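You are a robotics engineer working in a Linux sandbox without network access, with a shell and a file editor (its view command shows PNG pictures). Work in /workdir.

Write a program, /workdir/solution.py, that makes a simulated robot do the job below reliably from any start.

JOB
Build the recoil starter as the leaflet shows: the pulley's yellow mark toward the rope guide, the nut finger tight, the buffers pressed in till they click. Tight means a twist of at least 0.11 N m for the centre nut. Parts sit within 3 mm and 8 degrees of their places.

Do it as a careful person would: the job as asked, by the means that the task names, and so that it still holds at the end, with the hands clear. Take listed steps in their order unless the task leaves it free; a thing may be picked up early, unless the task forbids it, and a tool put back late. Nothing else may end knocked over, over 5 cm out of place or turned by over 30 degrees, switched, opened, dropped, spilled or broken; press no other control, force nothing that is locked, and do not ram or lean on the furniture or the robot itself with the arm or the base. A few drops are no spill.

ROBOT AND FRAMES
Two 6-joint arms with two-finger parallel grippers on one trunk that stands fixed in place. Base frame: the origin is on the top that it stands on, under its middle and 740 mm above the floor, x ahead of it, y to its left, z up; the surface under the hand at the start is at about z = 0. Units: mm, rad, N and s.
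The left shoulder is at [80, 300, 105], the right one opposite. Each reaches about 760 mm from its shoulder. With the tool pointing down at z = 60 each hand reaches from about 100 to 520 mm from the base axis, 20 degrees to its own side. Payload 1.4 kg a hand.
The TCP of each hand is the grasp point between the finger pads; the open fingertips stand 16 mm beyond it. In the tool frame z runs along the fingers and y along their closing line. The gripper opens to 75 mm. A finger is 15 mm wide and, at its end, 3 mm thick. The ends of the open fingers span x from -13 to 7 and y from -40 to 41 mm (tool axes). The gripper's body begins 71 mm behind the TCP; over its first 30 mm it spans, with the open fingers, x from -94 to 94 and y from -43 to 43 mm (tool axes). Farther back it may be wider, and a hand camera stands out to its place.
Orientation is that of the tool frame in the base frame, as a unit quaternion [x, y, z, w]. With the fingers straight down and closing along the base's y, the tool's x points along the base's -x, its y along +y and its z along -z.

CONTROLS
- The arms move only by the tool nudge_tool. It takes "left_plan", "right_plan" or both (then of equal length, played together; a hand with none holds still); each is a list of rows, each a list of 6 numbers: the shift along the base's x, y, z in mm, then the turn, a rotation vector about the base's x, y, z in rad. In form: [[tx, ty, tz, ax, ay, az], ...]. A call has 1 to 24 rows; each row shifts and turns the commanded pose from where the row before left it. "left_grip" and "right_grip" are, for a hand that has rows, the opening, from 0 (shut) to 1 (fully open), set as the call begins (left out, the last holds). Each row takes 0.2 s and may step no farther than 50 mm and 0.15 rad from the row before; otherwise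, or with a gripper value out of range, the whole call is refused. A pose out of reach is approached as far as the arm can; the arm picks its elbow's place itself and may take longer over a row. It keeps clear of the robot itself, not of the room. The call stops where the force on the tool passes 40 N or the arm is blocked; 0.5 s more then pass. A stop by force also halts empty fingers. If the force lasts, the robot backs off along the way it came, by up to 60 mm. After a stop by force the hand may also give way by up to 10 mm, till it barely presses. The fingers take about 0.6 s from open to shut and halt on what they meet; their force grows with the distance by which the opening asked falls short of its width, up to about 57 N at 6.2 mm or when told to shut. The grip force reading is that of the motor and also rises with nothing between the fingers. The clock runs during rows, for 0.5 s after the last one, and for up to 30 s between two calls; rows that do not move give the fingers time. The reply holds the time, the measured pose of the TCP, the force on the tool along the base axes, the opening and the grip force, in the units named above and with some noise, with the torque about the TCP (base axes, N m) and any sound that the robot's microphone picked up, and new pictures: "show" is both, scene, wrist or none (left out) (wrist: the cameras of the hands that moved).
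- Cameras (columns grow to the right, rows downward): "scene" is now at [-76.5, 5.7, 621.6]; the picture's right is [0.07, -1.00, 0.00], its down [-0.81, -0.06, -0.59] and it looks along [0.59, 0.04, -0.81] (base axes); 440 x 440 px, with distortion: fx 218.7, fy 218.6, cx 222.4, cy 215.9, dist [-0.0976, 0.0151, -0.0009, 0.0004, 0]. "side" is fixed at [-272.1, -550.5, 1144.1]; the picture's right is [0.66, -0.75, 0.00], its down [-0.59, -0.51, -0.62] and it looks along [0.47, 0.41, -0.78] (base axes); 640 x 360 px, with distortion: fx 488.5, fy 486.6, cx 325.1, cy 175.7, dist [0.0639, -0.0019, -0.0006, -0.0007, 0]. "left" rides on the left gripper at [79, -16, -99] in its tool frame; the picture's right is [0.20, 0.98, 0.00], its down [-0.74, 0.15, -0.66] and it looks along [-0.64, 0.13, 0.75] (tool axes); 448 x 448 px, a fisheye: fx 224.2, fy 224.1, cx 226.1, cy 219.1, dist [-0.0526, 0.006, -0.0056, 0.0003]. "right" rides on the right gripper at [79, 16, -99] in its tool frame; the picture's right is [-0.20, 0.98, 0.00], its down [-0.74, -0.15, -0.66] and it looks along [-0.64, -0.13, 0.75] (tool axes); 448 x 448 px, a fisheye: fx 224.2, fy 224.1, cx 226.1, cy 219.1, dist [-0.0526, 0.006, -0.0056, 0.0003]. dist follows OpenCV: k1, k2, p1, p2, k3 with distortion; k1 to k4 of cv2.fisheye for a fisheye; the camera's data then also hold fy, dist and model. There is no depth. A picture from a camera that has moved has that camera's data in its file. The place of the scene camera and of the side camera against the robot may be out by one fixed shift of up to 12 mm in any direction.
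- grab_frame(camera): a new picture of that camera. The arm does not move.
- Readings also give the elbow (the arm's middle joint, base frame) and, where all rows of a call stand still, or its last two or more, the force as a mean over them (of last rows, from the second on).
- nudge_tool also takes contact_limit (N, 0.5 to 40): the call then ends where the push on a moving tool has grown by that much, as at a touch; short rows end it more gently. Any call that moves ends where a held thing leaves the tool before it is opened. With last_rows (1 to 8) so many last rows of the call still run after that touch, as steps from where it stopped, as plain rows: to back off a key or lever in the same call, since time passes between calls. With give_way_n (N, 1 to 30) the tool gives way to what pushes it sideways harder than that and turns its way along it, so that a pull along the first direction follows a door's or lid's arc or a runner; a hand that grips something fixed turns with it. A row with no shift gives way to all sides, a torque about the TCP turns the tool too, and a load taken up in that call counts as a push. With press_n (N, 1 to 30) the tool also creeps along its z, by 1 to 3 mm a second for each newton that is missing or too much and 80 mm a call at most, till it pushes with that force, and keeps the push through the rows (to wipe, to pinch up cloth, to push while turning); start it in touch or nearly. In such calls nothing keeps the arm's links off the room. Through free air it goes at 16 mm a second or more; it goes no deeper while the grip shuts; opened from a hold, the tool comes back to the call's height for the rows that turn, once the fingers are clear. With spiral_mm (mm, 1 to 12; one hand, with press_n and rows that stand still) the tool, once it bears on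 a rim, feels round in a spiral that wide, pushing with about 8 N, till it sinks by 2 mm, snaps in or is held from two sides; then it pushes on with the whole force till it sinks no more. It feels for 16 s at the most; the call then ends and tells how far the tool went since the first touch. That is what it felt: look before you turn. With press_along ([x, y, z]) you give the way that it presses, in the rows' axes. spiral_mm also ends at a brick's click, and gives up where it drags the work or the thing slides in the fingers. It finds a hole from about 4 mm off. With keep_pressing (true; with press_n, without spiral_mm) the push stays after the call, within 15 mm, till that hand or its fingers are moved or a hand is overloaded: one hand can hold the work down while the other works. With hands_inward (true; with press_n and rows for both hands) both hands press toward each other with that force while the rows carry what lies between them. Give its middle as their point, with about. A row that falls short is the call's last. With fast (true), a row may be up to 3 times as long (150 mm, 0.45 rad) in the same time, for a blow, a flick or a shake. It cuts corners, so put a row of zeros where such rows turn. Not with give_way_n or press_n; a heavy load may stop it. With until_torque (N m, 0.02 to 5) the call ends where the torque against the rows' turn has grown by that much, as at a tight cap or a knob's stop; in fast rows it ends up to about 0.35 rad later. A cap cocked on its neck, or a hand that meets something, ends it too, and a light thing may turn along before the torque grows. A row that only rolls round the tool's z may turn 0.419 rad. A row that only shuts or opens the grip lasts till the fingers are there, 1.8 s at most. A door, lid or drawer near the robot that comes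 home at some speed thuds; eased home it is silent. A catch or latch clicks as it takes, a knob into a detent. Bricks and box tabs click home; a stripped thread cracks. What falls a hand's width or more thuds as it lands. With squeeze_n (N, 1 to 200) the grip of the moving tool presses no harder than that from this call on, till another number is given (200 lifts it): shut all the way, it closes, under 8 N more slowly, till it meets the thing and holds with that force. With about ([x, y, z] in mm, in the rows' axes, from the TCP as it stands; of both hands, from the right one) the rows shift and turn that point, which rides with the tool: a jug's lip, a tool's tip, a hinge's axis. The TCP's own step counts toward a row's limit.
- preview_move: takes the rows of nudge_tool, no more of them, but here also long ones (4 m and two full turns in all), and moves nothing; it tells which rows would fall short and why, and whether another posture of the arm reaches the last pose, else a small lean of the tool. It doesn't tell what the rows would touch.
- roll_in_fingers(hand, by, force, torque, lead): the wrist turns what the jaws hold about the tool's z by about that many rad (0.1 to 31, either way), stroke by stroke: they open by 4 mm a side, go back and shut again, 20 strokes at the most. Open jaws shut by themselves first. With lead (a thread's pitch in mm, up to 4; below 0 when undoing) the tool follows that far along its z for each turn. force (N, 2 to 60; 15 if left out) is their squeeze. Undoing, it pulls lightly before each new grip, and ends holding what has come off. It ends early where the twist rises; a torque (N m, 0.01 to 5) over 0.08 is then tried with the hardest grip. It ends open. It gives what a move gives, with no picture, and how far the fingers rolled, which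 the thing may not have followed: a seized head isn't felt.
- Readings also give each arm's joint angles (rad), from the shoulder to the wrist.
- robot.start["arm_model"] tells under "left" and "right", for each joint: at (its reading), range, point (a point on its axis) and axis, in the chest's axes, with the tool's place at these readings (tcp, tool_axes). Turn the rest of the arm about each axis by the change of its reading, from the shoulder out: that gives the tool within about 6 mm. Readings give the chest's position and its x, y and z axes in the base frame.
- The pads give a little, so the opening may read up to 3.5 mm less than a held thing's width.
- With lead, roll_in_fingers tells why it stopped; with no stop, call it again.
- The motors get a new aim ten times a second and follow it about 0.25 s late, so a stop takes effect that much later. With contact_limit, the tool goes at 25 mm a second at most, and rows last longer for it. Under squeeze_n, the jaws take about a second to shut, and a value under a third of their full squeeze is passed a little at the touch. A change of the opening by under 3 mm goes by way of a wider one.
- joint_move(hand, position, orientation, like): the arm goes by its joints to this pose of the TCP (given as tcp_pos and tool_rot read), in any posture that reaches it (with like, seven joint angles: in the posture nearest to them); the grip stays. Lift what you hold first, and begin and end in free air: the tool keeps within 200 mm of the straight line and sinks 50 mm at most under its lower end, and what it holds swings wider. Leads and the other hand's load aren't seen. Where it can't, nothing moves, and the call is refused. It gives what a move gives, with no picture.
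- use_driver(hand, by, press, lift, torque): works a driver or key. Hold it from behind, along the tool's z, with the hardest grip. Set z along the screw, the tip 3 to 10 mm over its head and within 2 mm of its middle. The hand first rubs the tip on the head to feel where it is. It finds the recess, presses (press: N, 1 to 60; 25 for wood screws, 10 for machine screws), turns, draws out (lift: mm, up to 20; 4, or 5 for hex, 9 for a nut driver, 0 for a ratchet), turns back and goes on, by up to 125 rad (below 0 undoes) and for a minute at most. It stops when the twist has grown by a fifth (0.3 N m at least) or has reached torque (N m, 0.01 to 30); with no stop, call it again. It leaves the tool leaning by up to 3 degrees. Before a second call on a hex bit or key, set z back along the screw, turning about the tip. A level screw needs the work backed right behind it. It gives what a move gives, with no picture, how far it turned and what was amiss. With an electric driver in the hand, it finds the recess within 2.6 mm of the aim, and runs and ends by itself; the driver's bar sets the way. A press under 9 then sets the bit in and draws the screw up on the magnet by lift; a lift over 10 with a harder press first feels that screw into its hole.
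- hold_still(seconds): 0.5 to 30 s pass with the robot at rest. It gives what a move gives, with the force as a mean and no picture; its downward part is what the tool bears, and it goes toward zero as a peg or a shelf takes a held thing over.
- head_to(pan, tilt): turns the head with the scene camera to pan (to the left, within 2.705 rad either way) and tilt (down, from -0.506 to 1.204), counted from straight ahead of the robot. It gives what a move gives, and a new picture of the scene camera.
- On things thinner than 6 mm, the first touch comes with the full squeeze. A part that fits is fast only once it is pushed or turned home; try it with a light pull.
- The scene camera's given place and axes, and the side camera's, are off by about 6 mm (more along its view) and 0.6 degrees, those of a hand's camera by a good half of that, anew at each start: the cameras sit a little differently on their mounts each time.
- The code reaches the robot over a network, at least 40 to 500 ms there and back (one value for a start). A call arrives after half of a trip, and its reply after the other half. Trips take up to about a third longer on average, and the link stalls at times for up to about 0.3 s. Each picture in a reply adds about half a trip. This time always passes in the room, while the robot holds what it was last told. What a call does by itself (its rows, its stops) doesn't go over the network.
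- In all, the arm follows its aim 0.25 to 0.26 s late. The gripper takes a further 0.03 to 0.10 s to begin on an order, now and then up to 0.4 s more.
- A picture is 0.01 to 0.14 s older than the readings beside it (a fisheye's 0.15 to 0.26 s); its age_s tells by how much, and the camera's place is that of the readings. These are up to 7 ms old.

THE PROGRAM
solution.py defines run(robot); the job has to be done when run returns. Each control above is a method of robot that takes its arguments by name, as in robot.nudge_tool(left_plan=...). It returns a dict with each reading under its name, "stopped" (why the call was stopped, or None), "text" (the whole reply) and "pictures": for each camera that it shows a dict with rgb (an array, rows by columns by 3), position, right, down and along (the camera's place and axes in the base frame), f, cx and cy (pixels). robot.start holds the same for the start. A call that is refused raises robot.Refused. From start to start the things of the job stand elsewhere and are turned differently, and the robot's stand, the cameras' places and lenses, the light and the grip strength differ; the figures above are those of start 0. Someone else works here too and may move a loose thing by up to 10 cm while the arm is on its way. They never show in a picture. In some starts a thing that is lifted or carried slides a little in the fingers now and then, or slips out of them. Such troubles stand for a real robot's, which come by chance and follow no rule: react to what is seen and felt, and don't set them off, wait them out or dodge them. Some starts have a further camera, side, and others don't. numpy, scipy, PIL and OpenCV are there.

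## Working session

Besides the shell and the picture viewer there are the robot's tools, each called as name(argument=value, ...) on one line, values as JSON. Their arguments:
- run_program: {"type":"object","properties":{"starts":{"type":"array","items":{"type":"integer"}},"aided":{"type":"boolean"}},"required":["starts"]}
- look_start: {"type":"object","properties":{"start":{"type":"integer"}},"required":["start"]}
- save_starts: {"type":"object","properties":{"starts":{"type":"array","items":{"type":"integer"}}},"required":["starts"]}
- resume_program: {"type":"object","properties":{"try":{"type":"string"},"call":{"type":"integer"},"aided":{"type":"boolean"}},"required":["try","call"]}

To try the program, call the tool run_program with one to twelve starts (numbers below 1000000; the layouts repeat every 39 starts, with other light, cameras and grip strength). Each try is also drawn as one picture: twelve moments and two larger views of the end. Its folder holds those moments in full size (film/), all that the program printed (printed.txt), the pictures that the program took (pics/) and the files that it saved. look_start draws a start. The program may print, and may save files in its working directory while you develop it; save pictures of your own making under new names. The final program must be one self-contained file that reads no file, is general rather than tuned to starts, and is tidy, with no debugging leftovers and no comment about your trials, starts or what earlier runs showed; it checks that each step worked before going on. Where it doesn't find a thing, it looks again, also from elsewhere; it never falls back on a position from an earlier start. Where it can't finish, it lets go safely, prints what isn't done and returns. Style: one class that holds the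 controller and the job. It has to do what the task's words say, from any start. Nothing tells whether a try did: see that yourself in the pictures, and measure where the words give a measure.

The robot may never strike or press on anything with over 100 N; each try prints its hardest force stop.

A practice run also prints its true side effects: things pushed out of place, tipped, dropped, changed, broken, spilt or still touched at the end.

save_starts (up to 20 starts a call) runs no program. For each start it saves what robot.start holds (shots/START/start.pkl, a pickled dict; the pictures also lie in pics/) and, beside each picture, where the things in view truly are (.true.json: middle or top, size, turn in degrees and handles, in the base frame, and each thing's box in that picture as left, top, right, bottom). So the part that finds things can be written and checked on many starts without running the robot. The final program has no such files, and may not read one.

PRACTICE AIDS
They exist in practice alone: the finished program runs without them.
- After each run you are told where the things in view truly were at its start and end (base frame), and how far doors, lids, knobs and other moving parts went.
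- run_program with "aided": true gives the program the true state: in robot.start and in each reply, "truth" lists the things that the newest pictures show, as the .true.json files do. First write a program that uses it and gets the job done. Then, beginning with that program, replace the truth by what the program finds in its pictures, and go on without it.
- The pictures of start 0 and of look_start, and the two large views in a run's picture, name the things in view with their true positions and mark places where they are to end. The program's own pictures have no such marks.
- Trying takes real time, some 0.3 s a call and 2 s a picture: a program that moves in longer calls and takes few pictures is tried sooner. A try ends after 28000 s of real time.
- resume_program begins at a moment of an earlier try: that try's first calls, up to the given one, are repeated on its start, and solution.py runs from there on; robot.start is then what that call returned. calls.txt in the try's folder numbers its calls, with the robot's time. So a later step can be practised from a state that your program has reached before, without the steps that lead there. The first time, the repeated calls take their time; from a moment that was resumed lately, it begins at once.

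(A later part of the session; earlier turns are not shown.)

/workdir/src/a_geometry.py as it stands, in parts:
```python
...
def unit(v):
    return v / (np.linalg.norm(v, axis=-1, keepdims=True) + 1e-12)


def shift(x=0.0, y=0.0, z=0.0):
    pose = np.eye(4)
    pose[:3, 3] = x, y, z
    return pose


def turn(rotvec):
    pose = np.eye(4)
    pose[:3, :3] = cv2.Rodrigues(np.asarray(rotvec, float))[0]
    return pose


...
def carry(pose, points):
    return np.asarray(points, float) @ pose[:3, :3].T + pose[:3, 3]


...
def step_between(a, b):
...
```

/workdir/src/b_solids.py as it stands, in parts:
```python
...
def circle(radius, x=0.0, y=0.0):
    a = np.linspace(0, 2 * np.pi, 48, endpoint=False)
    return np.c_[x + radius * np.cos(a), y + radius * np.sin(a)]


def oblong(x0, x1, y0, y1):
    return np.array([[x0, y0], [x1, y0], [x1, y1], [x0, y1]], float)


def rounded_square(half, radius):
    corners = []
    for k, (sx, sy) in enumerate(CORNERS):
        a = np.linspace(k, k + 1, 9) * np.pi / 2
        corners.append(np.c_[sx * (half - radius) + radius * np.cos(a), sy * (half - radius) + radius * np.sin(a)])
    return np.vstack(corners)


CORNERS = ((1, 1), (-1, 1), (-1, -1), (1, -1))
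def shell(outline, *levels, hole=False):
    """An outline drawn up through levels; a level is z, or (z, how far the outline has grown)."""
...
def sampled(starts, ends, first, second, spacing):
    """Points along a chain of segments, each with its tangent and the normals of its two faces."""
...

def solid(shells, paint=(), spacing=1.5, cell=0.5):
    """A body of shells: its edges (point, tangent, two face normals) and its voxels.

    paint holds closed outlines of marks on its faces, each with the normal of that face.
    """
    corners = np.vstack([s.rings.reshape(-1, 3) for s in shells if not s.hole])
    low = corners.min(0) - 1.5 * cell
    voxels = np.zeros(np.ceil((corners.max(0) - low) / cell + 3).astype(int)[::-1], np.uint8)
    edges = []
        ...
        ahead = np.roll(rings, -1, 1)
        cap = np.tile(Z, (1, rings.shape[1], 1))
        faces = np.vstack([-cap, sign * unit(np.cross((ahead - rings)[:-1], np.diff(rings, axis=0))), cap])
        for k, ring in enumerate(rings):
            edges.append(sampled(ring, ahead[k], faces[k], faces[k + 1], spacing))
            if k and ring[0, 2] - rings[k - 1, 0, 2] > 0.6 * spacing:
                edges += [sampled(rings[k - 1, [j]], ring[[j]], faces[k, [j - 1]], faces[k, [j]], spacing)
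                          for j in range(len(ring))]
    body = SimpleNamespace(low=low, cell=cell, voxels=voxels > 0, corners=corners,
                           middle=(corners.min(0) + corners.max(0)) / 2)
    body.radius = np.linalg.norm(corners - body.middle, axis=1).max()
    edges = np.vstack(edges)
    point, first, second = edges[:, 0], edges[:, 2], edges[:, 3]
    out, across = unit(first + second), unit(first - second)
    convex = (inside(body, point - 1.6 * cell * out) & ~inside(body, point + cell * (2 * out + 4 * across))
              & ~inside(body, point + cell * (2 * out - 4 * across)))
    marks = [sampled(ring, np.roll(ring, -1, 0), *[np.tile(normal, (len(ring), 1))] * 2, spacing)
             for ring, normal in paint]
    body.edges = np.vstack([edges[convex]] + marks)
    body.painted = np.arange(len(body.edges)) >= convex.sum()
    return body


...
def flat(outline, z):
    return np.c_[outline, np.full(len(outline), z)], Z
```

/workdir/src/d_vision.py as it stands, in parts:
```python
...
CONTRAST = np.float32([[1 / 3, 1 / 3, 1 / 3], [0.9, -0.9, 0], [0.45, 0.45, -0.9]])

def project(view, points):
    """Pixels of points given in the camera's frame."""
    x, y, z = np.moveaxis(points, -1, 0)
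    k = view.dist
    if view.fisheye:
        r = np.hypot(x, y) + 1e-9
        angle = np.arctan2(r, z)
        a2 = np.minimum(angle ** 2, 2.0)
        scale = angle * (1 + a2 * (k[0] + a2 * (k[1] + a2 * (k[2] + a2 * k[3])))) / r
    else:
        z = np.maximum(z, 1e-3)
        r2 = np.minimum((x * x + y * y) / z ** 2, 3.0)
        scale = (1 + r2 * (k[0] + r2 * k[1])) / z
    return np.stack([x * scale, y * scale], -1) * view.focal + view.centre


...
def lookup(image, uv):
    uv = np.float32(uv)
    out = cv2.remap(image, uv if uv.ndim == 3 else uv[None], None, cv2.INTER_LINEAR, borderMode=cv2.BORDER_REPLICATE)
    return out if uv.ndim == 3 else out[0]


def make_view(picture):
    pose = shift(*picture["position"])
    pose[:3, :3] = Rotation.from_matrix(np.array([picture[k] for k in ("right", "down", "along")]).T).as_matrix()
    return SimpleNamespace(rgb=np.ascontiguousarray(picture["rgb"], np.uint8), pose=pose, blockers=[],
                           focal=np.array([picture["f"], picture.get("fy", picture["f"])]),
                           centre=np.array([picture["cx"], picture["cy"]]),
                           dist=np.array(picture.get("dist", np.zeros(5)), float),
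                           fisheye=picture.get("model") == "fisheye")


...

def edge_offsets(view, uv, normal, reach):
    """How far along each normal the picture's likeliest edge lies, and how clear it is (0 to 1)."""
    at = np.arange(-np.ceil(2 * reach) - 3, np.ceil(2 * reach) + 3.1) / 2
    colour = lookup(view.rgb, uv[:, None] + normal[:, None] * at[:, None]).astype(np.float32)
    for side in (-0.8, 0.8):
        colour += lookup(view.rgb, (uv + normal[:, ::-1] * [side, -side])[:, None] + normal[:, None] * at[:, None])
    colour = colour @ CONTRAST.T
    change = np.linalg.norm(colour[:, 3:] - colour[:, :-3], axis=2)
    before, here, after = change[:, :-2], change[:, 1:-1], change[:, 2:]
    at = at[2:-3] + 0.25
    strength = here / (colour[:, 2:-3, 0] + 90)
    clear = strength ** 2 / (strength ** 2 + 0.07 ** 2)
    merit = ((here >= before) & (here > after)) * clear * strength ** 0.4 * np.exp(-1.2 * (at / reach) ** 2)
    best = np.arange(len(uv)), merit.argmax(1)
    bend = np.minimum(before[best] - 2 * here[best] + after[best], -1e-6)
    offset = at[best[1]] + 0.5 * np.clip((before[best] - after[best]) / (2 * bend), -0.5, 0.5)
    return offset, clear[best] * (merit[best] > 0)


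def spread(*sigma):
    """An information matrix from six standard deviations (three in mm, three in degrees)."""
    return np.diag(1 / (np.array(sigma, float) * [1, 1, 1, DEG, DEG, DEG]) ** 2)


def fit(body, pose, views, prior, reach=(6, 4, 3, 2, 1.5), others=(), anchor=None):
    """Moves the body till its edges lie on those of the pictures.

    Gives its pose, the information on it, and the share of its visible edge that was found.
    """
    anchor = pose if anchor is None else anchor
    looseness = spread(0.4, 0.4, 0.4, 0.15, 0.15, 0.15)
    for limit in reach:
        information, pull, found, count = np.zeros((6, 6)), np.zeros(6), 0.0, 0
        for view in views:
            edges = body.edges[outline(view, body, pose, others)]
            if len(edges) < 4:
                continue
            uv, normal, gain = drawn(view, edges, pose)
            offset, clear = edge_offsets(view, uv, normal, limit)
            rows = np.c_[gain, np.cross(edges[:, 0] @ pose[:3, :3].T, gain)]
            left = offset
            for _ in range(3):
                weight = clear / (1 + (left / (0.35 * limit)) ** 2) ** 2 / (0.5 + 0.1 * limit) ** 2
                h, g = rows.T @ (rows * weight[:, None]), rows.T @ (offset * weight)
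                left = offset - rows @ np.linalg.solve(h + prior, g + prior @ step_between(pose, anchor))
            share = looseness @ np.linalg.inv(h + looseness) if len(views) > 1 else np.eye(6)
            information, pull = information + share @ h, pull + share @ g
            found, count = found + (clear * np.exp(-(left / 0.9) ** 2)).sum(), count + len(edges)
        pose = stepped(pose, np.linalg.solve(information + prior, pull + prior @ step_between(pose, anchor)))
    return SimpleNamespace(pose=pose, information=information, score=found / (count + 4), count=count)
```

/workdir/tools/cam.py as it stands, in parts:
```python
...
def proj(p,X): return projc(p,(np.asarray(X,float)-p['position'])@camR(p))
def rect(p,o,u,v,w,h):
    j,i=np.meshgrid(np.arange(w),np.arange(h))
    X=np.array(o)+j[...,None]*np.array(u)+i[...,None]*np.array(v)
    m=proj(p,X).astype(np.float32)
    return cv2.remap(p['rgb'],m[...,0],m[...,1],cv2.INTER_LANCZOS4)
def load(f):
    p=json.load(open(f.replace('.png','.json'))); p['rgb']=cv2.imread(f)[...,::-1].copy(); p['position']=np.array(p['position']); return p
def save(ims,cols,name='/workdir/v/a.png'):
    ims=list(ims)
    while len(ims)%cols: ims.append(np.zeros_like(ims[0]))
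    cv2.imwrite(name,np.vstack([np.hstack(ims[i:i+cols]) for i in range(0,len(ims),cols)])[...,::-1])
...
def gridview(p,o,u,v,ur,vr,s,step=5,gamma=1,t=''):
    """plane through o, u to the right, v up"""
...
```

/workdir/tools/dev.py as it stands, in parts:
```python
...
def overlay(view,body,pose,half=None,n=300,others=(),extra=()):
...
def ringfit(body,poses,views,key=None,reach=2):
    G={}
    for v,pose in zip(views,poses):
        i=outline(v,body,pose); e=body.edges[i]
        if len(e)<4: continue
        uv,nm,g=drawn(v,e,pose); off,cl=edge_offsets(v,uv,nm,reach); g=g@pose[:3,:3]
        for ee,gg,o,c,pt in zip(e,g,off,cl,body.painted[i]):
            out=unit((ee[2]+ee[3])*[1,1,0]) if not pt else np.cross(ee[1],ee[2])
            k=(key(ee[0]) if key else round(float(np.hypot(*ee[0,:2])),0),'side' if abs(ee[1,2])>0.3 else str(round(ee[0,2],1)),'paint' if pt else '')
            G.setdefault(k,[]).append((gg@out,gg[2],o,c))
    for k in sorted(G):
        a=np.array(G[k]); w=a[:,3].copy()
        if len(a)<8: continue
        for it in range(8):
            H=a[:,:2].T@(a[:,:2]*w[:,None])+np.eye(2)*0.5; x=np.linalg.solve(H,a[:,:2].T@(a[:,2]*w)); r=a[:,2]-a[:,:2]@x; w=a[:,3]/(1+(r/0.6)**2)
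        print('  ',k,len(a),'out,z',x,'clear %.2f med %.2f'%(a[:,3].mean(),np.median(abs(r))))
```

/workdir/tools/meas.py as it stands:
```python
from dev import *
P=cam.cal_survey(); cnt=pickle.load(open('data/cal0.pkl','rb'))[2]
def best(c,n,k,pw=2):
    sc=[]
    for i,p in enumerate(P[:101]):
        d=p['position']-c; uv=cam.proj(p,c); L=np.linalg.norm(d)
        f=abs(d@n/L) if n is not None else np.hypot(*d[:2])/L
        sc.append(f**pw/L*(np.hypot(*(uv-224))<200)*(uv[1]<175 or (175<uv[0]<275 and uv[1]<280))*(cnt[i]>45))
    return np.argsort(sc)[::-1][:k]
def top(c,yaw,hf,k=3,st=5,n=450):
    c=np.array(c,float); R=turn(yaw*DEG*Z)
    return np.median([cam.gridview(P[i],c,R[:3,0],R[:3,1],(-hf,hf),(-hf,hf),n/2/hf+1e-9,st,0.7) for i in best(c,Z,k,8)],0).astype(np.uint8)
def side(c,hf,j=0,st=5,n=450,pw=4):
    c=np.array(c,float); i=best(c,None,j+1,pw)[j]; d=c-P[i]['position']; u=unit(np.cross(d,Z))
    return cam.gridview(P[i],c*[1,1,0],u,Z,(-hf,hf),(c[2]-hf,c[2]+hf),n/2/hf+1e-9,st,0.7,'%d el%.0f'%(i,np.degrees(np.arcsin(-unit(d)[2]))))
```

View /workdir/v/a.png

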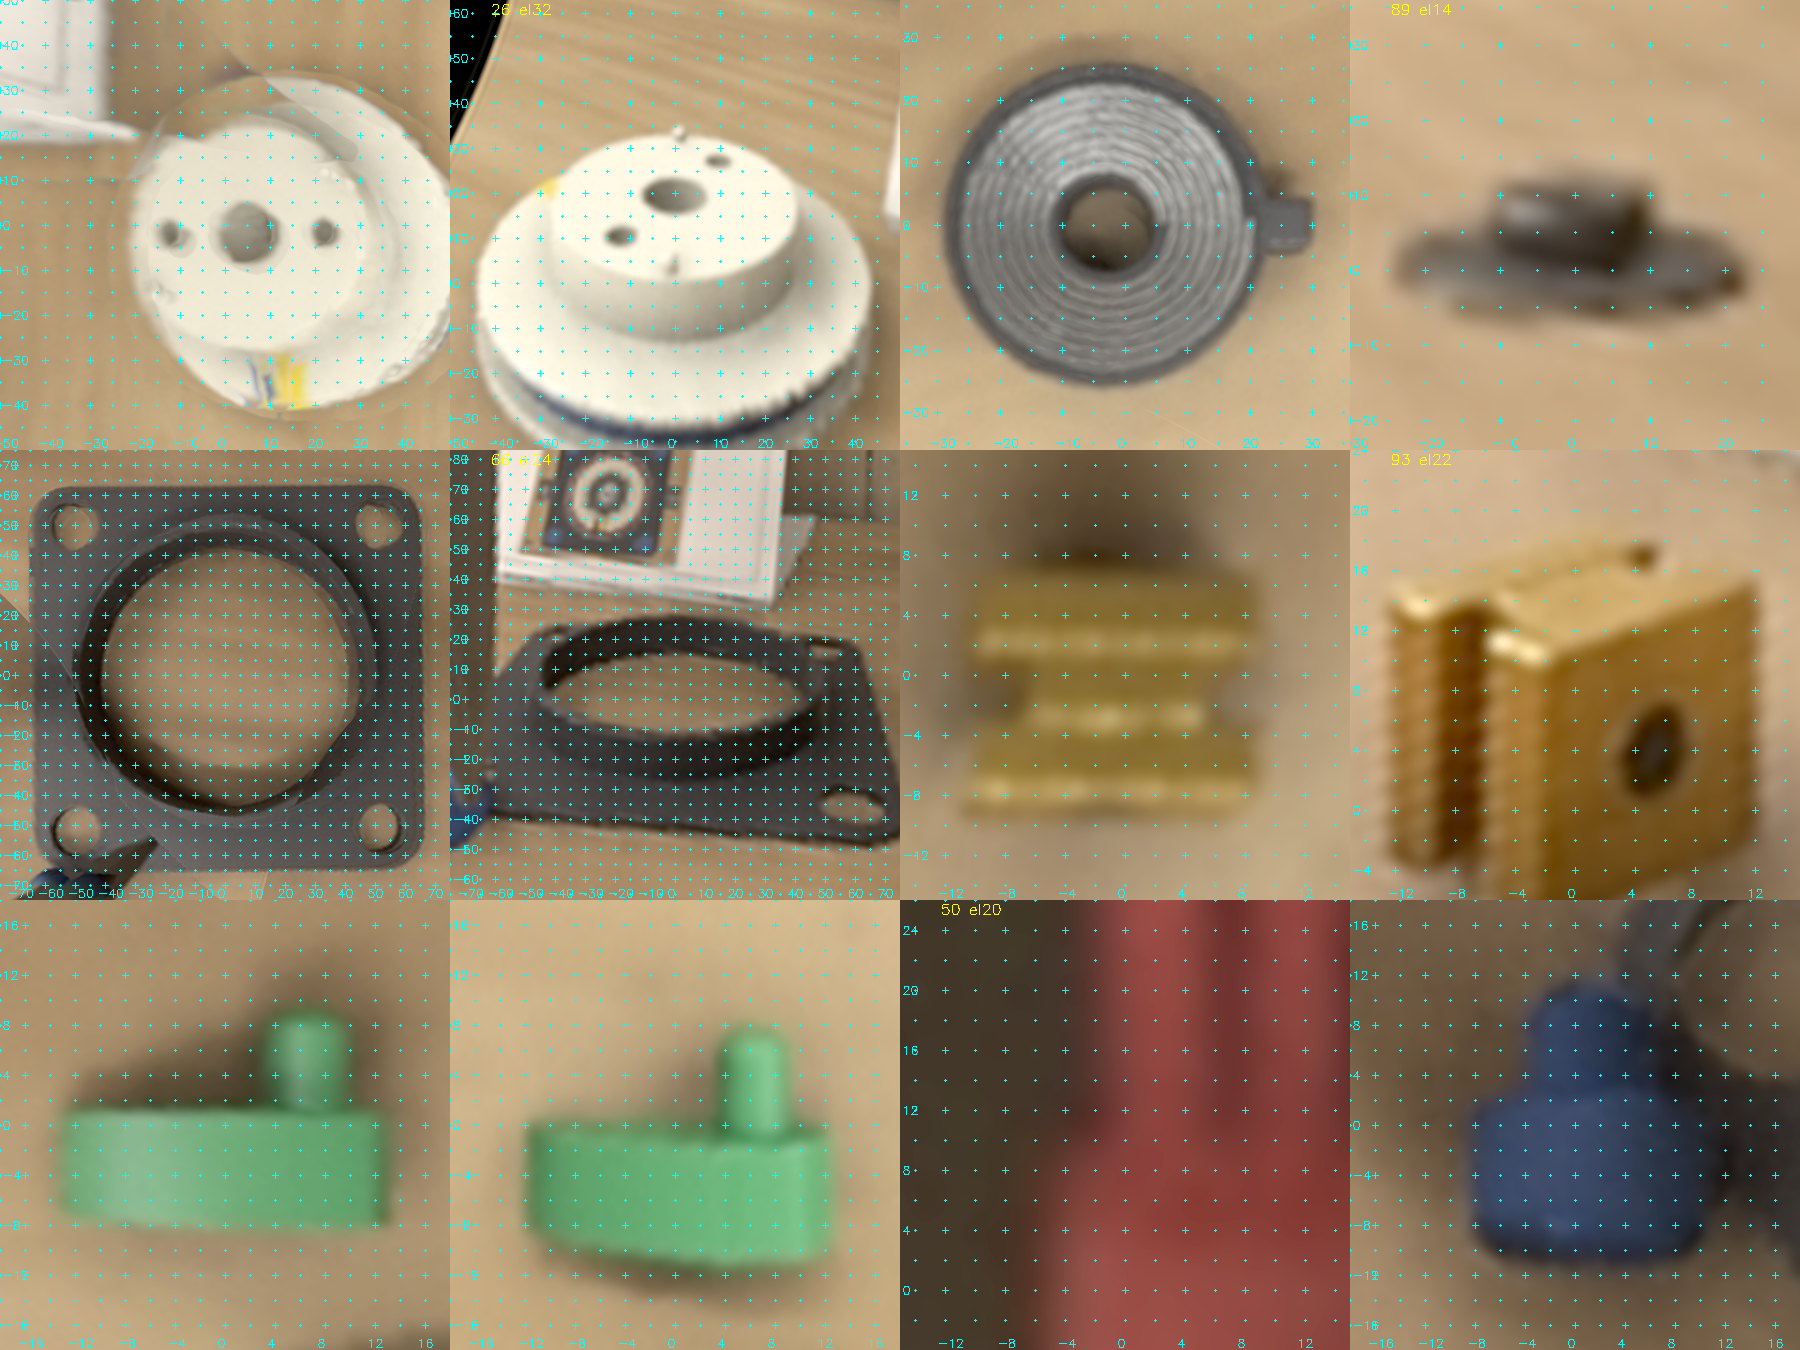

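```bash
cd /workdir; ./py - <<'E'
from meas import *
ims=[]
for c,yaw in (([208,5,0],-99),([173,-7,0],96)):
  for yo,sg in ((-8 if yaw<0 else -9,-1),):
    R=turn(yaw*DEG*Z); o=np.array(c)+R[:3,1]*yo
    sc=[]
    for i,p in enumerate(P[:101]):
        d=p['position']-o; uv=cam.proj(p,o); L=np.linalg.norm(d)
        sc.append(max(0,sg*d@R[:3,1]/L)**1.3/L*(np.hypot(*(uv-224))<210)*(uv[1]<175 or (175<uv[0]<275 and uv[1]<280))*(cnt[i]>45))
    for i in np.argsort(sc)[::-1][:2]:
        ims.append(cam.gridview(P[i],o,R[:3,0],Z,(-18,18),(-8,22),12.5,2,1,i))
row=np.hstack(ims)
ims=[]
for s,i,y,z,hf in ((0,0,202,112,28),(117,0,202,112,28),(39,2,125,112,28),(78,2,125,112,28)):
    p=pickle.load(open(f'data/h{s}.pkl','rb'))['pics'][i]
    im=cam.rect(p,[705,260,265],[0,-.5,0],[-0.515*.5,0,-0.857*.5],500,620).astype(float)
    m=(im[...,1]>im[...,0]*1.12)&(im[...,1]>im[...,2]*1.15)&(im[...,1]>60)
    jj,ii=np.meshgrid(np.arange(500),np.arange(620)); m&=(abs(260-jj*.5-y)<35)&(abs(ii-350)<90)
    c=np.array([705,260,265])+np.array([0,-.5,0])*(jj[m].max()+jj[m].min())/2+np.array([-.2575,0,-.4285])*ii[m].mean()
    hf=24;k=2*hf/450; u=np.array([0,-1,0]); v=np.array([-0.515,0,-0.857])
    ims.append(cam.rect(p,c-hf*u-(hf-4)*v,u*k,v*k,450,450))
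cv2.imwrite('v/a.png',np.vstack([row,np.hstack(ims)])[...,::-1])
E
```

```text
(no output)
```

View /workdir/v/a.png

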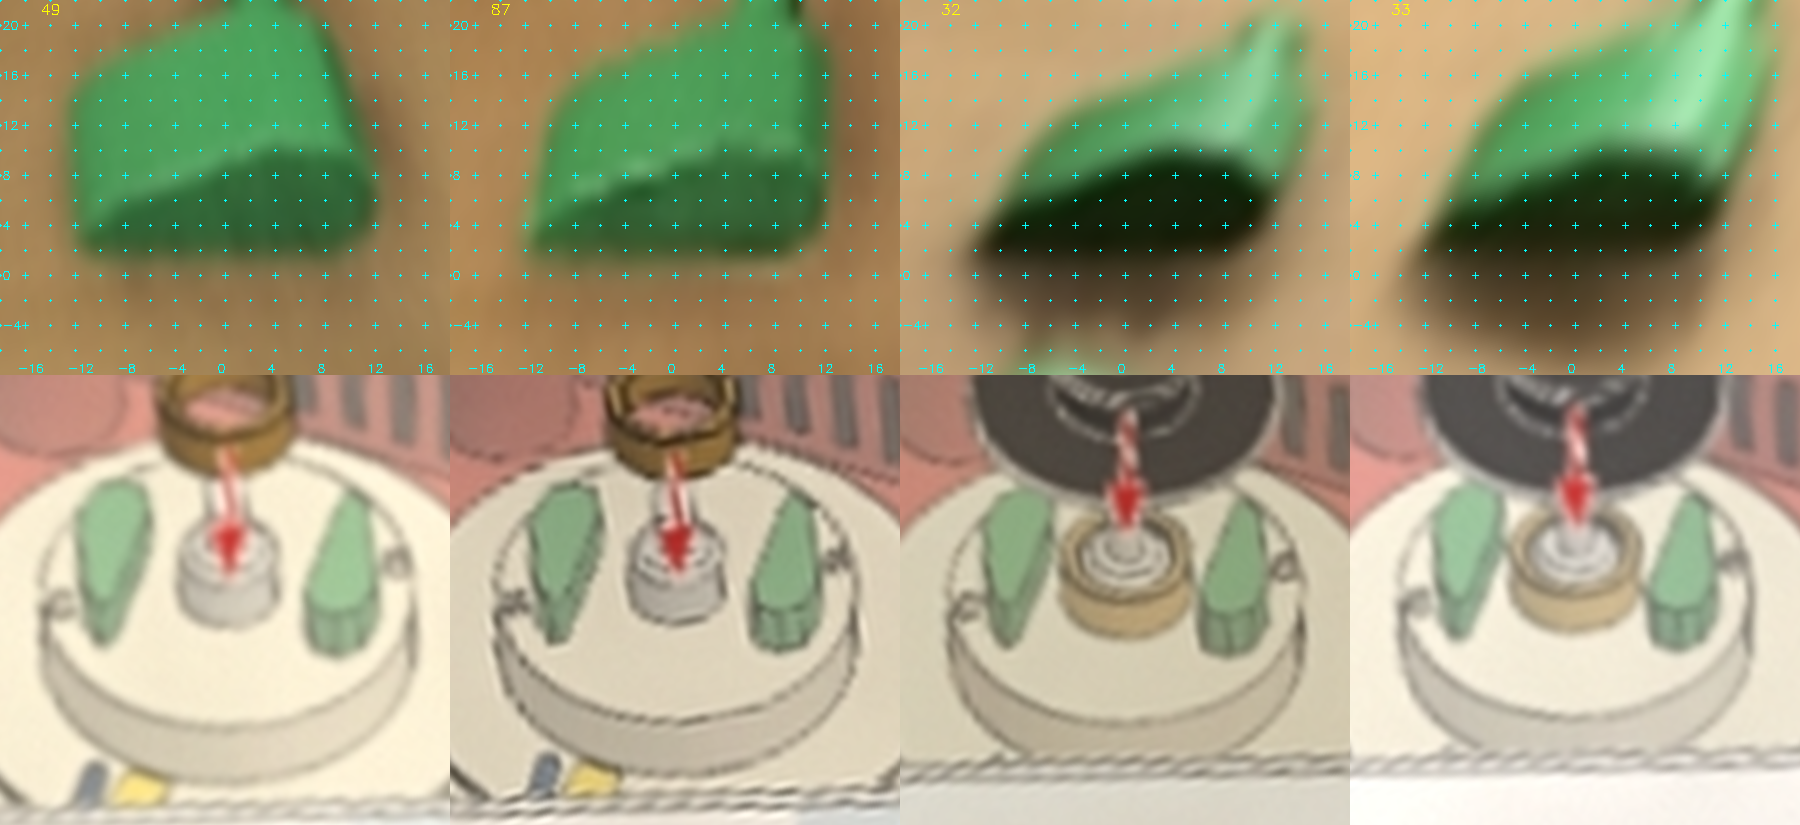

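```bash
cd /workdir
./py - <<'E'
s=open('src/b_solids.py').read()
s=s.replace("def solid(shells, paint=(), spacing=1.5, cell=0.5):","def solid(colour, shells, paint=(), spacing=1.5, cell=0.5):")
s=s.replace("SimpleNamespace(low=low, cell","SimpleNamespace(colour=colour, low=low, cell")
s=s.replace('''    marks = [sampled(ring, np.roll(ring, -1, 0), *[np.tile(normal, (len(ring), 1))] * 2, spacing)
             for ring, normal in paint]
''','''    marks = []
    for ring, normal in paint:
        ahead = np.roll(ring, -1, 0)
        inward = unit(np.cross(normal, ahead - ring))
        inward *= np.sign(((ring.mean(0) - ring) * inward).sum())
        marks.append(sampled(ring, ahead, np.tile(normal, (len(ring), 1)), inward, 1.5 * spacing))
''')
open('src/b_solids.py','w').write(s)
s=open('src/d_vision.py').read()
s=s.replace("def edge_offsets(view, uv, normal, reach):","def edge_offsets(view, uv, normal, reach, kind):")
s=s.replace("edge_offsets(view, uv, normal, limit)","edge_offsets(view, uv, normal, limit, body.colour)")
a=s.index("    at = np.arange(-np.ceil"); b=s.index("    merit =")
s=s[:a]+'''    at = np.arange(-np.ceil(2 * reach) - 4, np.ceil(2 * reach) + 4.1) / 2
    line = uv[:, None] + normal[:, None] * at[:, None]
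    rgb = sum(lookup(view.rgb, line + normal[:, None, ::-1] * [side, -side]) / np.float32(3) for side in (-0.8, 0, 0.8))
    colour, like = rgb @ CONTRAST.T, likeness(rgb * view.balance, kind)
    change = np.linalg.norm(colour[:, 4:-1] - colour[:, 1:-4], axis=2)
    before, here, after = change[:, :-2], change[:, 1:-1], change[:, 2:]
    at = at[3:-4] + 0.25
    strength = here / (colour[:, 3:-4, 0] + 30)
    inner, outer = like[:, :-7], like[:, 7:]
    clear = strength ** 2 / (strength ** 2 + 0.07 ** 2) * (0.3 + 0.7 * inner) * (1 - 0.55 * outer)
'''+s[b:]
s=s.replace("pose=pose, blockers=[],","pose=pose, blockers=[], balance=np.ones(3, np.float32),")
s=s.replace("def project(view",'''def ramp(value, low, high):
    return np.clip((value - low) / (high - low), 0, 1)


def likeness(rgb, kind):
    """How well colours fit a material, from 0 to 1."""
    r, g, b = np.moveaxis(np.log(rgb + 8), -1, 0)
    warm, yellow = r - g, g - b
    if kind == "red":
        return ramp(warm - np.maximum(0.6 * yellow, 0), 0.2, 0.42)
    if kind == "green":
        return ramp(-warm, 0.1, 0.35) * ramp(yellow, 0.15, 0.33)
    if kind == "blue":
        return ramp(-yellow, 0.15, 0.36) * ramp(-warm, 0.05, 0.2)
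    if kind == "brass":
        return ramp(yellow, 0.56, 0.85) * ramp(warm, 0.0, 0.12) * ramp(yellow - warm, 0.1, 0.3)
    if kind == "yellow":
        return ramp(yellow - 1.5 * abs(warm), 0.2, 0.45) * ramp(g, 4.2, 4.6)
    if kind == "wood":
        return ramp(warm, 0.08, 0.16) * ramp(warm, 0.55, 0.4) * ramp(yellow, 0.17, 0.27) * ramp(yellow, 0.8, 0.6)
    neutral = ramp(abs(r - b), 0.47, 0.27) * ramp(abs(warm), 0.35, 0.2)
    if kind == "black":
        return np.maximum(neutral, ramp(np.maximum(r, b), 3.8, 3.4)) * ramp(g, 4.9, 4.55)
    if kind == "white":
        return neutral * ramp(g, 4.4, 4.85)
    return neutral * ramp(g, 3.9, 4.4)


def project(view''')
open('src/d_vision.py','w').write(s)
s=open('tools/dev.py').read()
s=s.replace("edge_offsets(v,uv,nm,reach)","edge_offsets(v,uv,nm,reach,body.colour)").replace("np.cross(ee[1],ee[2])","ee[3]")
open('tools/dev.py','w').write(s)
E
cat > src/c_parts.py <<'E'
# ---------------------------------------------------------------- the kit
# The housing's frame: z along the shaft, the rope guide's notch toward -y, the cassette's tab toward +x.

PLATE_TOP, FLOOR, RIM, SHAFT_TOP, STUD_TOP, SOCKET, NOTCH = 16.0, 20.0, 50.0, 66.0, 88.5, 52.0, 35.0
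PLATE_HALF = (86.0, 76.0)
PAWL_HOLE, HUB_TOP = 17.0, 23.0


def housing_solid():
    shells = [shell(rounded_square(66, 14), PLATE_TOP, RIM),
              shell(rounded_square(62, 10), FLOOR, RIM, hole=True),
              shell(oblong(-6.5, 6.5, -67, -60), NOTCH, RIM, hole=True)]
    for sx, sy in CORNERS:
        x, y = sx * SOCKET, sy * SOCKET
        shells += [shell(circle(10, x, y), FLOOR, RIM - 2), shell(circle(6.5, x, y), RIM - 2, RIM + 2),
                   shell(circle(5, x, y), RIM - 12, RIM + 2, hole=True)]
    paint = [flat(oblong(-2.5, 2.5, -60, -44), FLOOR)]
    for k, x, (y, facing) in itertools.product(range(4), range(-40, 41, 8), ((-66, -Y), (-62, Y))):
        if k or abs(x) > 20:
            wall = turn(k * np.pi / 2 * Z)
            paint.append((carry(wall, np.insert(oblong(x - 1.5, x + 1.5, 24, 44), 1, y, 1)), carry(wall, facing)))
    return solid("red", shells, paint, 4.0, 0.8)


HOUSING = housing_solid()
SHAFT = solid("steel", [shell(circle(7), FLOOR, SHAFT_TOP - 2, (SHAFT_TOP, -2.0)),
                        shell(circle(2.9), SHAFT_TOP, STUD_TOP - 1, (STUD_TOP, -1.0))])
PLATE = solid("wood", [shell(oblong(-86, 86, -76, 76), 0, PLATE_TOP)], (), 4, 1.0)
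PAWL_OUTLINE = np.array([[-4, -3], [0, -6], [3.5, -4.2], [5, 1], [2.5, 8], [-2, 15], [-6, 18], [-7, 17.3]])
HEXAGON = 8.08 * np.c_[np.sin(-np.arange(6) * np.pi / 3), np.cos(np.arange(6) * np.pi / 3)]
BODY = {
    "cassette": solid("black", [shell(circle(26), 0, 11), shell(oblong(24, 33, -4, 4), 0, 6),
                                shell(circle(7.5), 0, 11, hole=True)], [flat(circle(23), 11)], 2.0),
    "disc": solid("steel", [shell(circle(26), 0, 2), shell(circle(7.5), 0, 2, hole=True)], (), 1.5, 0.4),
    "pulley": solid("white", [shell(circle(42), 0, 2.5), shell(circle(38), 2.5, 9.5), shell(circle(42), 9.5, 12),
                              shell(circle(27), 12, HUB_TOP), shell(circle(7.5), 0, HUB_TOP, hole=True)],
                    [flat(circle(3.2, x, 0), HUB_TOP) for x in (-PAWL_HOLE, PAWL_HOLE)]
                    + [flat(oblong(-3, 3, -41, -28), 12)], 2.0),
    "pawl": solid("green", [shell(PAWL_OUTLINE, 0, 8), shell(circle(2.6), (-9, -1.0), -8, 0)], (), 1.0, 0.3),
    "bush": solid("brass", [shell(circle(10), 0, 9), shell(circle(7.5), 0, 9, hole=True)], (), 1.0, 0.3),
    "retainer": solid("black", [shell(circle(24), 0, 2.5), shell(circle(10), 2.5, 11),
                                shell(circle(3.5), 0, 11, hole=True)]),
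    "nut": solid("steel", [shell(HEXAGON, 0, 12), shell(circle(3.2), 0, 12, hole=True)], (), 1.0, 0.3),
    "guide": solid("brass", [shell(oblong(-10, 10, -7.5, -2.5), 0, 18), shell(oblong(-10, 10, 2.5, 7.5), 0, 18),
                             shell(oblong(-6, 6, -3, 3), 3, 18)], (), 1.0, 0.3),
    "baffle": solid("black", [shell(rounded_square(66, 14), 0, 3), shell(circle(48), 3, 15),
                              shell(circle(44), 0, 15, hole=True)]
                    + [shell(circle(7.5, sx * SOCKET, sy * SOCKET), 0, 3, hole=True) for sx, sy in CORNERS], (), 3.0, 0.6),
    "buffer": solid("blue", [shell(circle(4.6), (0, -1.2), 1.5, 10), shell(circle(9.5), 10, 20, (21, -1.0))], (), 1.0, 0.3),
}


E
cat > tools/dims.py <<'E'
from meas import *
V=[make_view(p) for p in P[:101]]
def views(c,k): return [V[i] for i in best(np.array(c,float),Z,k,0.3)]
def up(x,y,z,yaw): return shift(x,y,z)@turn(yaw*DEG*Z)
def lying(x,y,yaw): return shift(x,y,0)@turn(yaw*DEG*Z)@shift(6.5,0,4.4)@turn(90*DEG*Z)@turn(-90*DEG*Y)@turn(-8.3*DEG*Z)
T=[('cassette',up(177,133,0,-106)),('disc',up(292,203,18,0)),('pulley',up(491,278,0,-179)),('bush',up(490,20,0,0)),('retainer',up(290,344,0,0)),('nut',up(380,-323,0,-130)),('guide',up(432,173,0,-143)),('baffle',up(439,-154,0,-81)),('buffer',up(433,-21,0,0)),('buffer',up(508,82,0,0)),('pawl',lying(208,5,-99)),('pawl',lying(173,-7,96)),('buffer',up(359,-116,9.5,-29)@turn(90*DEG*X)@shift(z=-10.5))]
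sel=sys.argv[1:]; ims=[]
def hkey(p):
    r=np.hypot(*(abs(p[:2])-SOCKET))
    if r<10.6 and abs(p[:2]).max()<61.9: return 'sock%.1f'%(round(r*2)/2)
    m=abs(p[:2]).max(); 
    return 'sq%d'%round(m) if abs(m-round(m))<0.001 else 'c%d'%min(50,round(np.hypot(*p[:2])))
if 'housing' in sel:
    I=list(range(30,40))+[76,77,78,79,81,82,83,84,85,42,43,44,88,89]; vs=[V[i] for i in I]
    f=fit(HOUSING,up(340,40,0,-90),vs,spread(9,9,9,5,5,5)); print(f.pose[:3,3],f.pose[:3,2]/DEG,f.score,f.count)
    ps=[fit(HOUSING,f.pose,[v],spread(1,1,1,.5,.5,.5),(2,2)).pose for v in vs]
    ringfit(HOUSING,ps,vs,hkey,3); ringfit(SHAFT,ps,vs); ringfit(PLATE,ps,vs,lambda p:'x' if abs(p[0])>PLATE_HALF[0]-.01 else 'y',4)
for k,pose in T:
    vs=views(pose[:3,3],12); b=BODY[k]
    f=fit(b,pose,vs,spread(3,3,3,1,1,2) if k!='pawl' else spread(3,3,3,4,4,4))
    print(k,f.pose[:3,3],step_between(pose,f.pose)/[1,1,1,DEG,DEG,DEG],'%.2f'%f.score,'low %.2f'%carry(f.pose,b.corners)[:,2].min())
    if k in sel: ringfit(b,[f.pose]*len(vs),vs,{'baffle':hkey,'nut':lambda p:np.hypot(*p[:2])>5,'guide':lambda p:'x' if abs(p[0])>9.99 else 'y' if abs(p[1])>7.3 else 'i','pawl':lambda p:-1 if np.hypot(*p[:2])<3 else int(np.linalg.norm(PAWL_OUTLINE-p[:2],axis=1).argmin())}.get(k))
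    if len(ims)<24: ims+=[overlay(vs[j],b,f.pose,n=230) for j in (0,6)]
save(ims,8)
E
./py tools/dims.py housing cassette disc pulley bush retainer nut guide baffle | sed "s/out,z //; s/clear //; s/'//g"
```

```text
[340.46  39.93   0.64] [ 0.87 -0.05 57.29] 0.4372256743048959 9378
   (c50, 16.0, ) 48 [-0.02 -0.  ] 0.86 med 0.13
   (c50, 50.0, ) 374 [-0.04 -0.02] 0.86 med 0.13
   (c50, side, ) 136 [-0.06  0.  ] 0.80 med 0.21
   (sock10.0, 48.0, ) 200 [0.5  1.14] 0.40 med 0.28
   (sock10.0, 50.0, ) 11 [0.59 0.51] 0.23 med 1.04
   (sock10.0, side, ) 608 [0.41 0.  ] 0.39 med 0.30
   (sock5.0, 52.0, ) 328 [-0.16  1.01] 0.43 med 0.29
   (sock5.0, side, ) 288 [0.17 0.  ] 0.41 med 0.70
   (sock6.5, 52.0, ) 449 [-0.95  0.79] 0.44 med 0.35
   (sock6.5, side, ) 51 [-1.  0.] 0.38 med 0.85
   (sq44, 20.0, paint) 20 [-0.48  0.24] 0.23 med 0.31
   (sq45, 20.0, paint) 20 [-0.56  0.21] 0.86 med 0.11
   (sq50, 20.0, paint) 19 [-0.51  0.36] 0.95 med 0.08
   (sq51, 20.0, paint) 18 [-0.51  0.42] 0.96 med 0.13
   (sq56, 20.0, paint) 18 [-0.55  0.38] 0.95 med 0.11
   (sq57, 20.0, paint) 18 [-0.59  0.35] 0.95 med 0.11
   (sq60, 20.0, paint) 18 [-1.22  0.71] 0.88 med 0.36
   (sq62, 24.0, paint) 466 [0.45 0.45] 0.36 med 0.40
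   (sq62, 44.0, paint) 513 [-0.04  0.04] 0.37 med 0.25
   (sq62, 50.0, ) 351 [-0.13 -0.05] 0.40 med 0.11
   (sq62, side, paint) 2892 [-0.16  0.  ] 0.42 med 0.18
   (sq65, 50.0, ) 8 [0.03 0.12] 0.62 med 0.09
   (sq66, 16.0, ) 398 [-0.08 -0.01] 0.82 med 0.17
   (sq66, 24.0, paint) 24 [0.26 0.26] 0.35 med 0.17
   (sq66, 44.0, paint) 23 [ 0.12 -0.12] 0.31 med 0.17
   (sq66, 50.0, ) 1868 [ 0.03 -0.05] 0.81 med 0.14
   (sq66, side, ) 56 [-0.02 -0.  ] 0.90 med 0.14
   (sq66, side, paint) 144 [-0.1 -0. ] 0.43 med 0.24
   (2.0, 88.5, ) 22 [ 0.36 -0.37] 0.59 med 0.36
   (2.0, side, ) 24 [-0.07 -0.07] 0.64 med 0.38
   (3.0, 87.5, ) 100 [-0.19 -0.28] 0.71 med 0.32
   (3.0, side, ) 644 [-0.12  0.  ] 0.50 med 0.51
   (5.0, 66.0, ) 14 [ 0.33 -0.14] 0.59 med 0.22
   (5.0, side, ) 8 [0.16 0.16] 0.58 med 0.25
   (6.0, side, ) 8 [0.08 0.08] 0.52 med 0.15
   (7.0, 20.0, ) 313 [-0.03  0.3 ] 0.24 med 0.13
   (7.0, 64.0, ) 224 [-0.25  0.24] 0.67 med 0.39
   (7.0, side, ) 1334 [-0.13  0.  ] 0.29 med 0.34
   (x, 0.0, ) 152 [0.46 1.01] 0.43 med 0.46
   (x, 16.0, ) 1466 [ 1.63 -0.77] 0.28 med 0.58
   (x, side, ) 56 [-1.03  0.  ] 0.23 med 0.82
   (y, 0.0, ) 217 [-1.66 -0.09] 0.24 med 1.67
   (y, 16.0, ) 1616 [-1.89  1.9 ] 0.21 med 1.58
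cassette [176.6  133.33   0.45] [-0.4   0.33  0.45 -0.71 -0.43  0.65] 0.52 low 0.07
   (7.0, 0.0, ) 18 [-0.29  0.47] 0.47 med 1.43
   (7.0, 11.0, ) 40 [ 0.16 -0.43] 0.36 med 0.32
   (8.0, 0.0, ) 59 [-0.07  1.21] 0.63 med 0.33
   (8.0, 11.0, ) 85 [-0.39 -0.38] 0.35 med 0.41
   (8.0, side, ) 64 [ 0.45 -0.  ] 0.37 med 0.39
   (23.0, 11.0, paint) 528 [ 0.17 -0.04] 0.60 med 0.30
   (26.0, 0.0, ) 295 [-0.11  0.84] 0.73 med 0.19
   (26.0, 11.0, ) 564 [-0.15  0.34] 0.74 med 0.36
   (26.0, side, ) 125 [-0.13 -0.  ] 0.77 med 0.31
   (27.0, 0.0, ) 8 [-0.4   0.54] 0.70 med 0.18
   (27.0, 6.0, ) 12 [-0.   -0.38] 0.64 med 1.06
   (29.0, 0.0, ) 8 [-0.42  0.38] 0.81 med 0.39
   (29.0, 6.0, ) 12 [-0.03 -0.24] 0.57 med 0.86
   (31.0, 0.0, ) 8 [-0.31  0.43] 0.56 med 0.32
   (31.0, 6.0, ) 12 [0.03 0.08] 0.55 med 0.91
   (33.0, 0.0, ) 35 [-0.19  0.89] 0.58 med 0.28
   (33.0, 6.0, ) 20 [ 0.68 -0.14] 0.58 med 0.79
   (33.0, side, ) 31 [-0.24  0.  ] 0.61 med 0.31
disc [292.52 203.49  16.78] [ 0.52  0.49 -1.22 -0.6   0.98 -0.14] 0.69 low 16.25
   (7.0, 0.0, ) 140 [0.02 0.97] 0.88 med 0.30
   (7.0, 2.0, ) 132 [ 0.11 -0.09] 0.85 med 0.22
   (8.0, 2.0, ) 10 [ 0.09 -0.04] 0.88 med 0.22
   (8.0, side, ) 19 [ 0.16 -0.  ] 0.88 med 0.39
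   (26.0, 0.0, ) 396 [-0.04  0.89] 0.82 med 0.34
   (26.0, 2.0, ) 773 [ 0.01 -0.03] 0.77 med 0.28
   (26.0, side, ) 19 [-0.08  0.  ] 0.78 med 0.29
pulley [491.28 278.68  -3.82] [ 0.28  0.68 -3.82 -0.24  1.24  1.21] 0.60 low -4.75
   (7.0, 23.0, ) 35 [ 0.63 -0.15] 0.75 med 0.11
   (8.0, 23.0, ) 103 [0.15 0.08] 0.58 med 0.16
   (8.0, side, ) 22 [0.7 0. ] 0.63 med 0.26
   (14.0, 23.0, paint) 24 [ 1.11 -0.13] 0.51 med 0.18
   (15.0, 23.0, paint) 16 [ 0.88 -0.05] 0.49 med 0.16
   (17.0, 23.0, paint) 16 [0.4  0.33] 0.54 med 0.41
   (18.0, 23.0, paint) 16 [-0.08  0.11] 0.47 med 0.17
   (19.0, 23.0, paint) 16 [-0.17  0.32] 0.48 med 0.34
   (20.0, 23.0, paint) 24 [-0.9  -0.19] 0.53 med 0.15
   (27.0, 23.0, ) 553 [-0.09  0.33] 0.75 med 0.19
   (27.0, side, ) 144 [-0.16  0.  ] 0.37 med 0.40
   (28.0, 12.0, paint) 12 [-0.4  -0.41] 0.87 med 0.26
   (31.0, 12.0, paint) 8 [-0.4  -0.16] 0.73 med 0.12
   (34.0, 12.0, paint) 8 [-0.41 -0.09] 0.68 med 0.09
   (37.0, 12.0, paint) 9 [-0.81  0.43] 0.72 med 0.39
   (38.0, side, ) 10 [-0.22 -0.  ] 0.48 med 0.61
   (40.0, 12.0, paint) 11 [-0.64  0.13] 0.71 med 0.23
   (41.0, 12.0, paint) 12 [-0.51 -0.04] 0.35 med 0.13
   (42.0, 0.0, ) 682 [0.22 0.57] 0.74 med 0.29
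   (42.0, 12.0, ) 649 [ 0.01 -0.78] 0.84 med 0.23
   (42.0, 2.5, ) 89 [0.07 0.27] 0.68 med 0.30
   (42.0, 9.5, ) 682 [0.18 0.26] 0.78 med 0.24
   (42.0, side, ) 48 [0.19 0.  ] 0.80 med 0.32
bush [491.14  20.13  -3.84] [ 1.14  0.13 -3.84  0.21  0.09 -0.01] 0.44 low -3.88
   (7.0, 0.0, ) 138 [-0.22  0.36] 0.58 med 0.50
   (7.0, 9.0, ) 252 [ 0.02 -0.27] 0.34 med 0.35
   (7.0, side, ) 22 [ 0.17 -0.  ] 0.39 med 0.11
   (8.0, 9.0, ) 12 [-0.28 -0.24] 0.31 med 0.26
   (8.0, side, ) 61 [0.34 0.  ] 0.32 med 0.35
   (10.0, 0.0, ) 356 [0.17 0.58] 0.84 med 0.21
   (10.0, 9.0, ) 400 [-0.26 -0.74] 0.56 med 0.55
   (10.0, side, ) 216 [-0.09 -0.  ] 0.61 med 0.44
retainer [289.48 344.74  -1.6 ] [-0.52  0.74 -1.6  -0.53  1.54  0.19] 0.61 low -2.29
   (3.0, 0.0, ) 22 [-0.3   0.22] 0.36 med 0.86
   (3.0, 11.0, ) 49 [-0.06  0.94] 0.57 med 0.59
   (4.0, side, ) 40 [ 0.49 -0.  ] 0.44 med 0.43
   (10.0, 11.0, ) 163 [ 0.49 -0.07] 0.43 med 0.42
   (10.0, side, ) 86 [0.5 0. ] 0.39 med 0.41
   (24.0, 0.0, ) 287 [0.   0.72] 0.76 med 0.24
   (24.0, 2.5, ) 419 [-0.1  -0.18] 0.86 med 0.31
   (24.0, side, ) 30 [-0.12  0.  ] 0.74 med 0.36
nut [ 380.56 -323.62   -2.59] [ 0.56 -0.62 -2.59 -0.03 -0.13  0.4 ] 0.46 low -2.60
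   (np.False_, 0.0, ) 12 [-0.12  0.32] 0.63 med 0.46
   (np.False_, 12.0, ) 90 [-0.5   1.38] 0.63 med 0.71
   (np.False_, side, ) 38 [ 0.23 -0.  ] 0.67 med 0.47
   (np.True_, 0.0, ) 216 [-0.22  0.18] 0.44 med 0.24
   (np.True_, 12.0, ) 216 [-0.08 -0.17] 0.68 med 0.24
   (np.True_, side, ) 216 [-0.33  0.  ] 0.54 med 0.32
guide [432.33 172.77  -3.6 ] [ 0.33 -0.23 -3.6  -0.06  0.73 -0.2 ] 0.52 low -3.76
   (i, 0.0, ) 36 [-0.54  1.03] 0.54 med 0.47
   (i, 18.0, ) 144 [-0.17 -0.01] 0.43 med 0.44
   (i, 3.0, ) 10 [ 0.51 -1.  ] 0.65 med 0.46
   (x, 0.0, ) 120 [-0.36  0.3 ] 0.66 med 0.21
   (x, 18.0, ) 120 [ 0.12 -0.26] 0.57 med 0.26
   (x, side, ) 745 [-0.15  0.  ] 0.66 med 0.41
   (y, 0.0, ) 240 [0.22 0.81] 0.67 med 0.18
   (y, 18.0, ) 240 [ 0.04 -0.27] 0.68 med 0.23
baffle [ 439.38 -154.57   -3.13] [ 0.38 -0.57 -3.13  0.15  1.01  0.47] 0.48 low -4.53
   (c44, 0.0, ) 716 [-0.95  0.44] 0.76 med 0.23
   (c44, 15.0, ) 325 [-0.59 -1.03] 0.78 med 0.28
   (c44, side, ) 74 [-0.64 -0.  ] 0.64 med 0.53
   (c48, 15.0, ) 841 [ 0.83 -0.22] 0.40 med 0.38
   (c48, side, ) 73 [ 0.88 -0.  ] 0.34 med 0.57
   (c50, 0.0, ) 63 [0.04 0.12] 0.67 med 0.25
   (c50, 3.0, ) 245 [ 0.05 -0.25] 0.80 med 0.18
   (c50, side, ) 14 [ 0.06 -0.  ] 0.77 med 0.44
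   (sock7.5, 0.0, ) 334 [-0.59  0.47] 0.81 med 0.19
   (sock7.5, 3.0, ) 332 [-0.54 -0.43] 0.84 med 0.24
   (sock7.5, side, ) 84 [-0.36 -0.  ] 0.83 med 0.36
   (sq48, side, ) 8 [ 0.65 -0.  ] 0.30 med 0.29
   (sq66, 0.0, ) 280 [-0.03  0.01] 0.85 med 0.13
   (sq66, 3.0, ) 1217 [ 0.07 -0.23] 0.87 med 0.21
buffer [433.39 -20.84  -3.67] [ 0.39  0.16 -3.67 -0.21  0.13  0.37] 0.57 low -3.68
buffer [509.32  81.9   -4.66] [ 1.32 -0.1  -4.66  0.02  0.6   0.65] 0.70 low -4.69
pawl [207.24  -1.23   5.82] [0.25 0.19 1.42 0.36 4.27 0.03] 0.79 low 1.31
pawl [172.92  -0.84   7.03] [ 0.6  -0.3   2.63  1.69  4.23  0.66] 0.76 low 1.38
buffer [ 365.16 -106.98    6.78] [ 1.07 -0.16 -2.72  0.19 -0.26  0.43] 0.66 low -2.82
```

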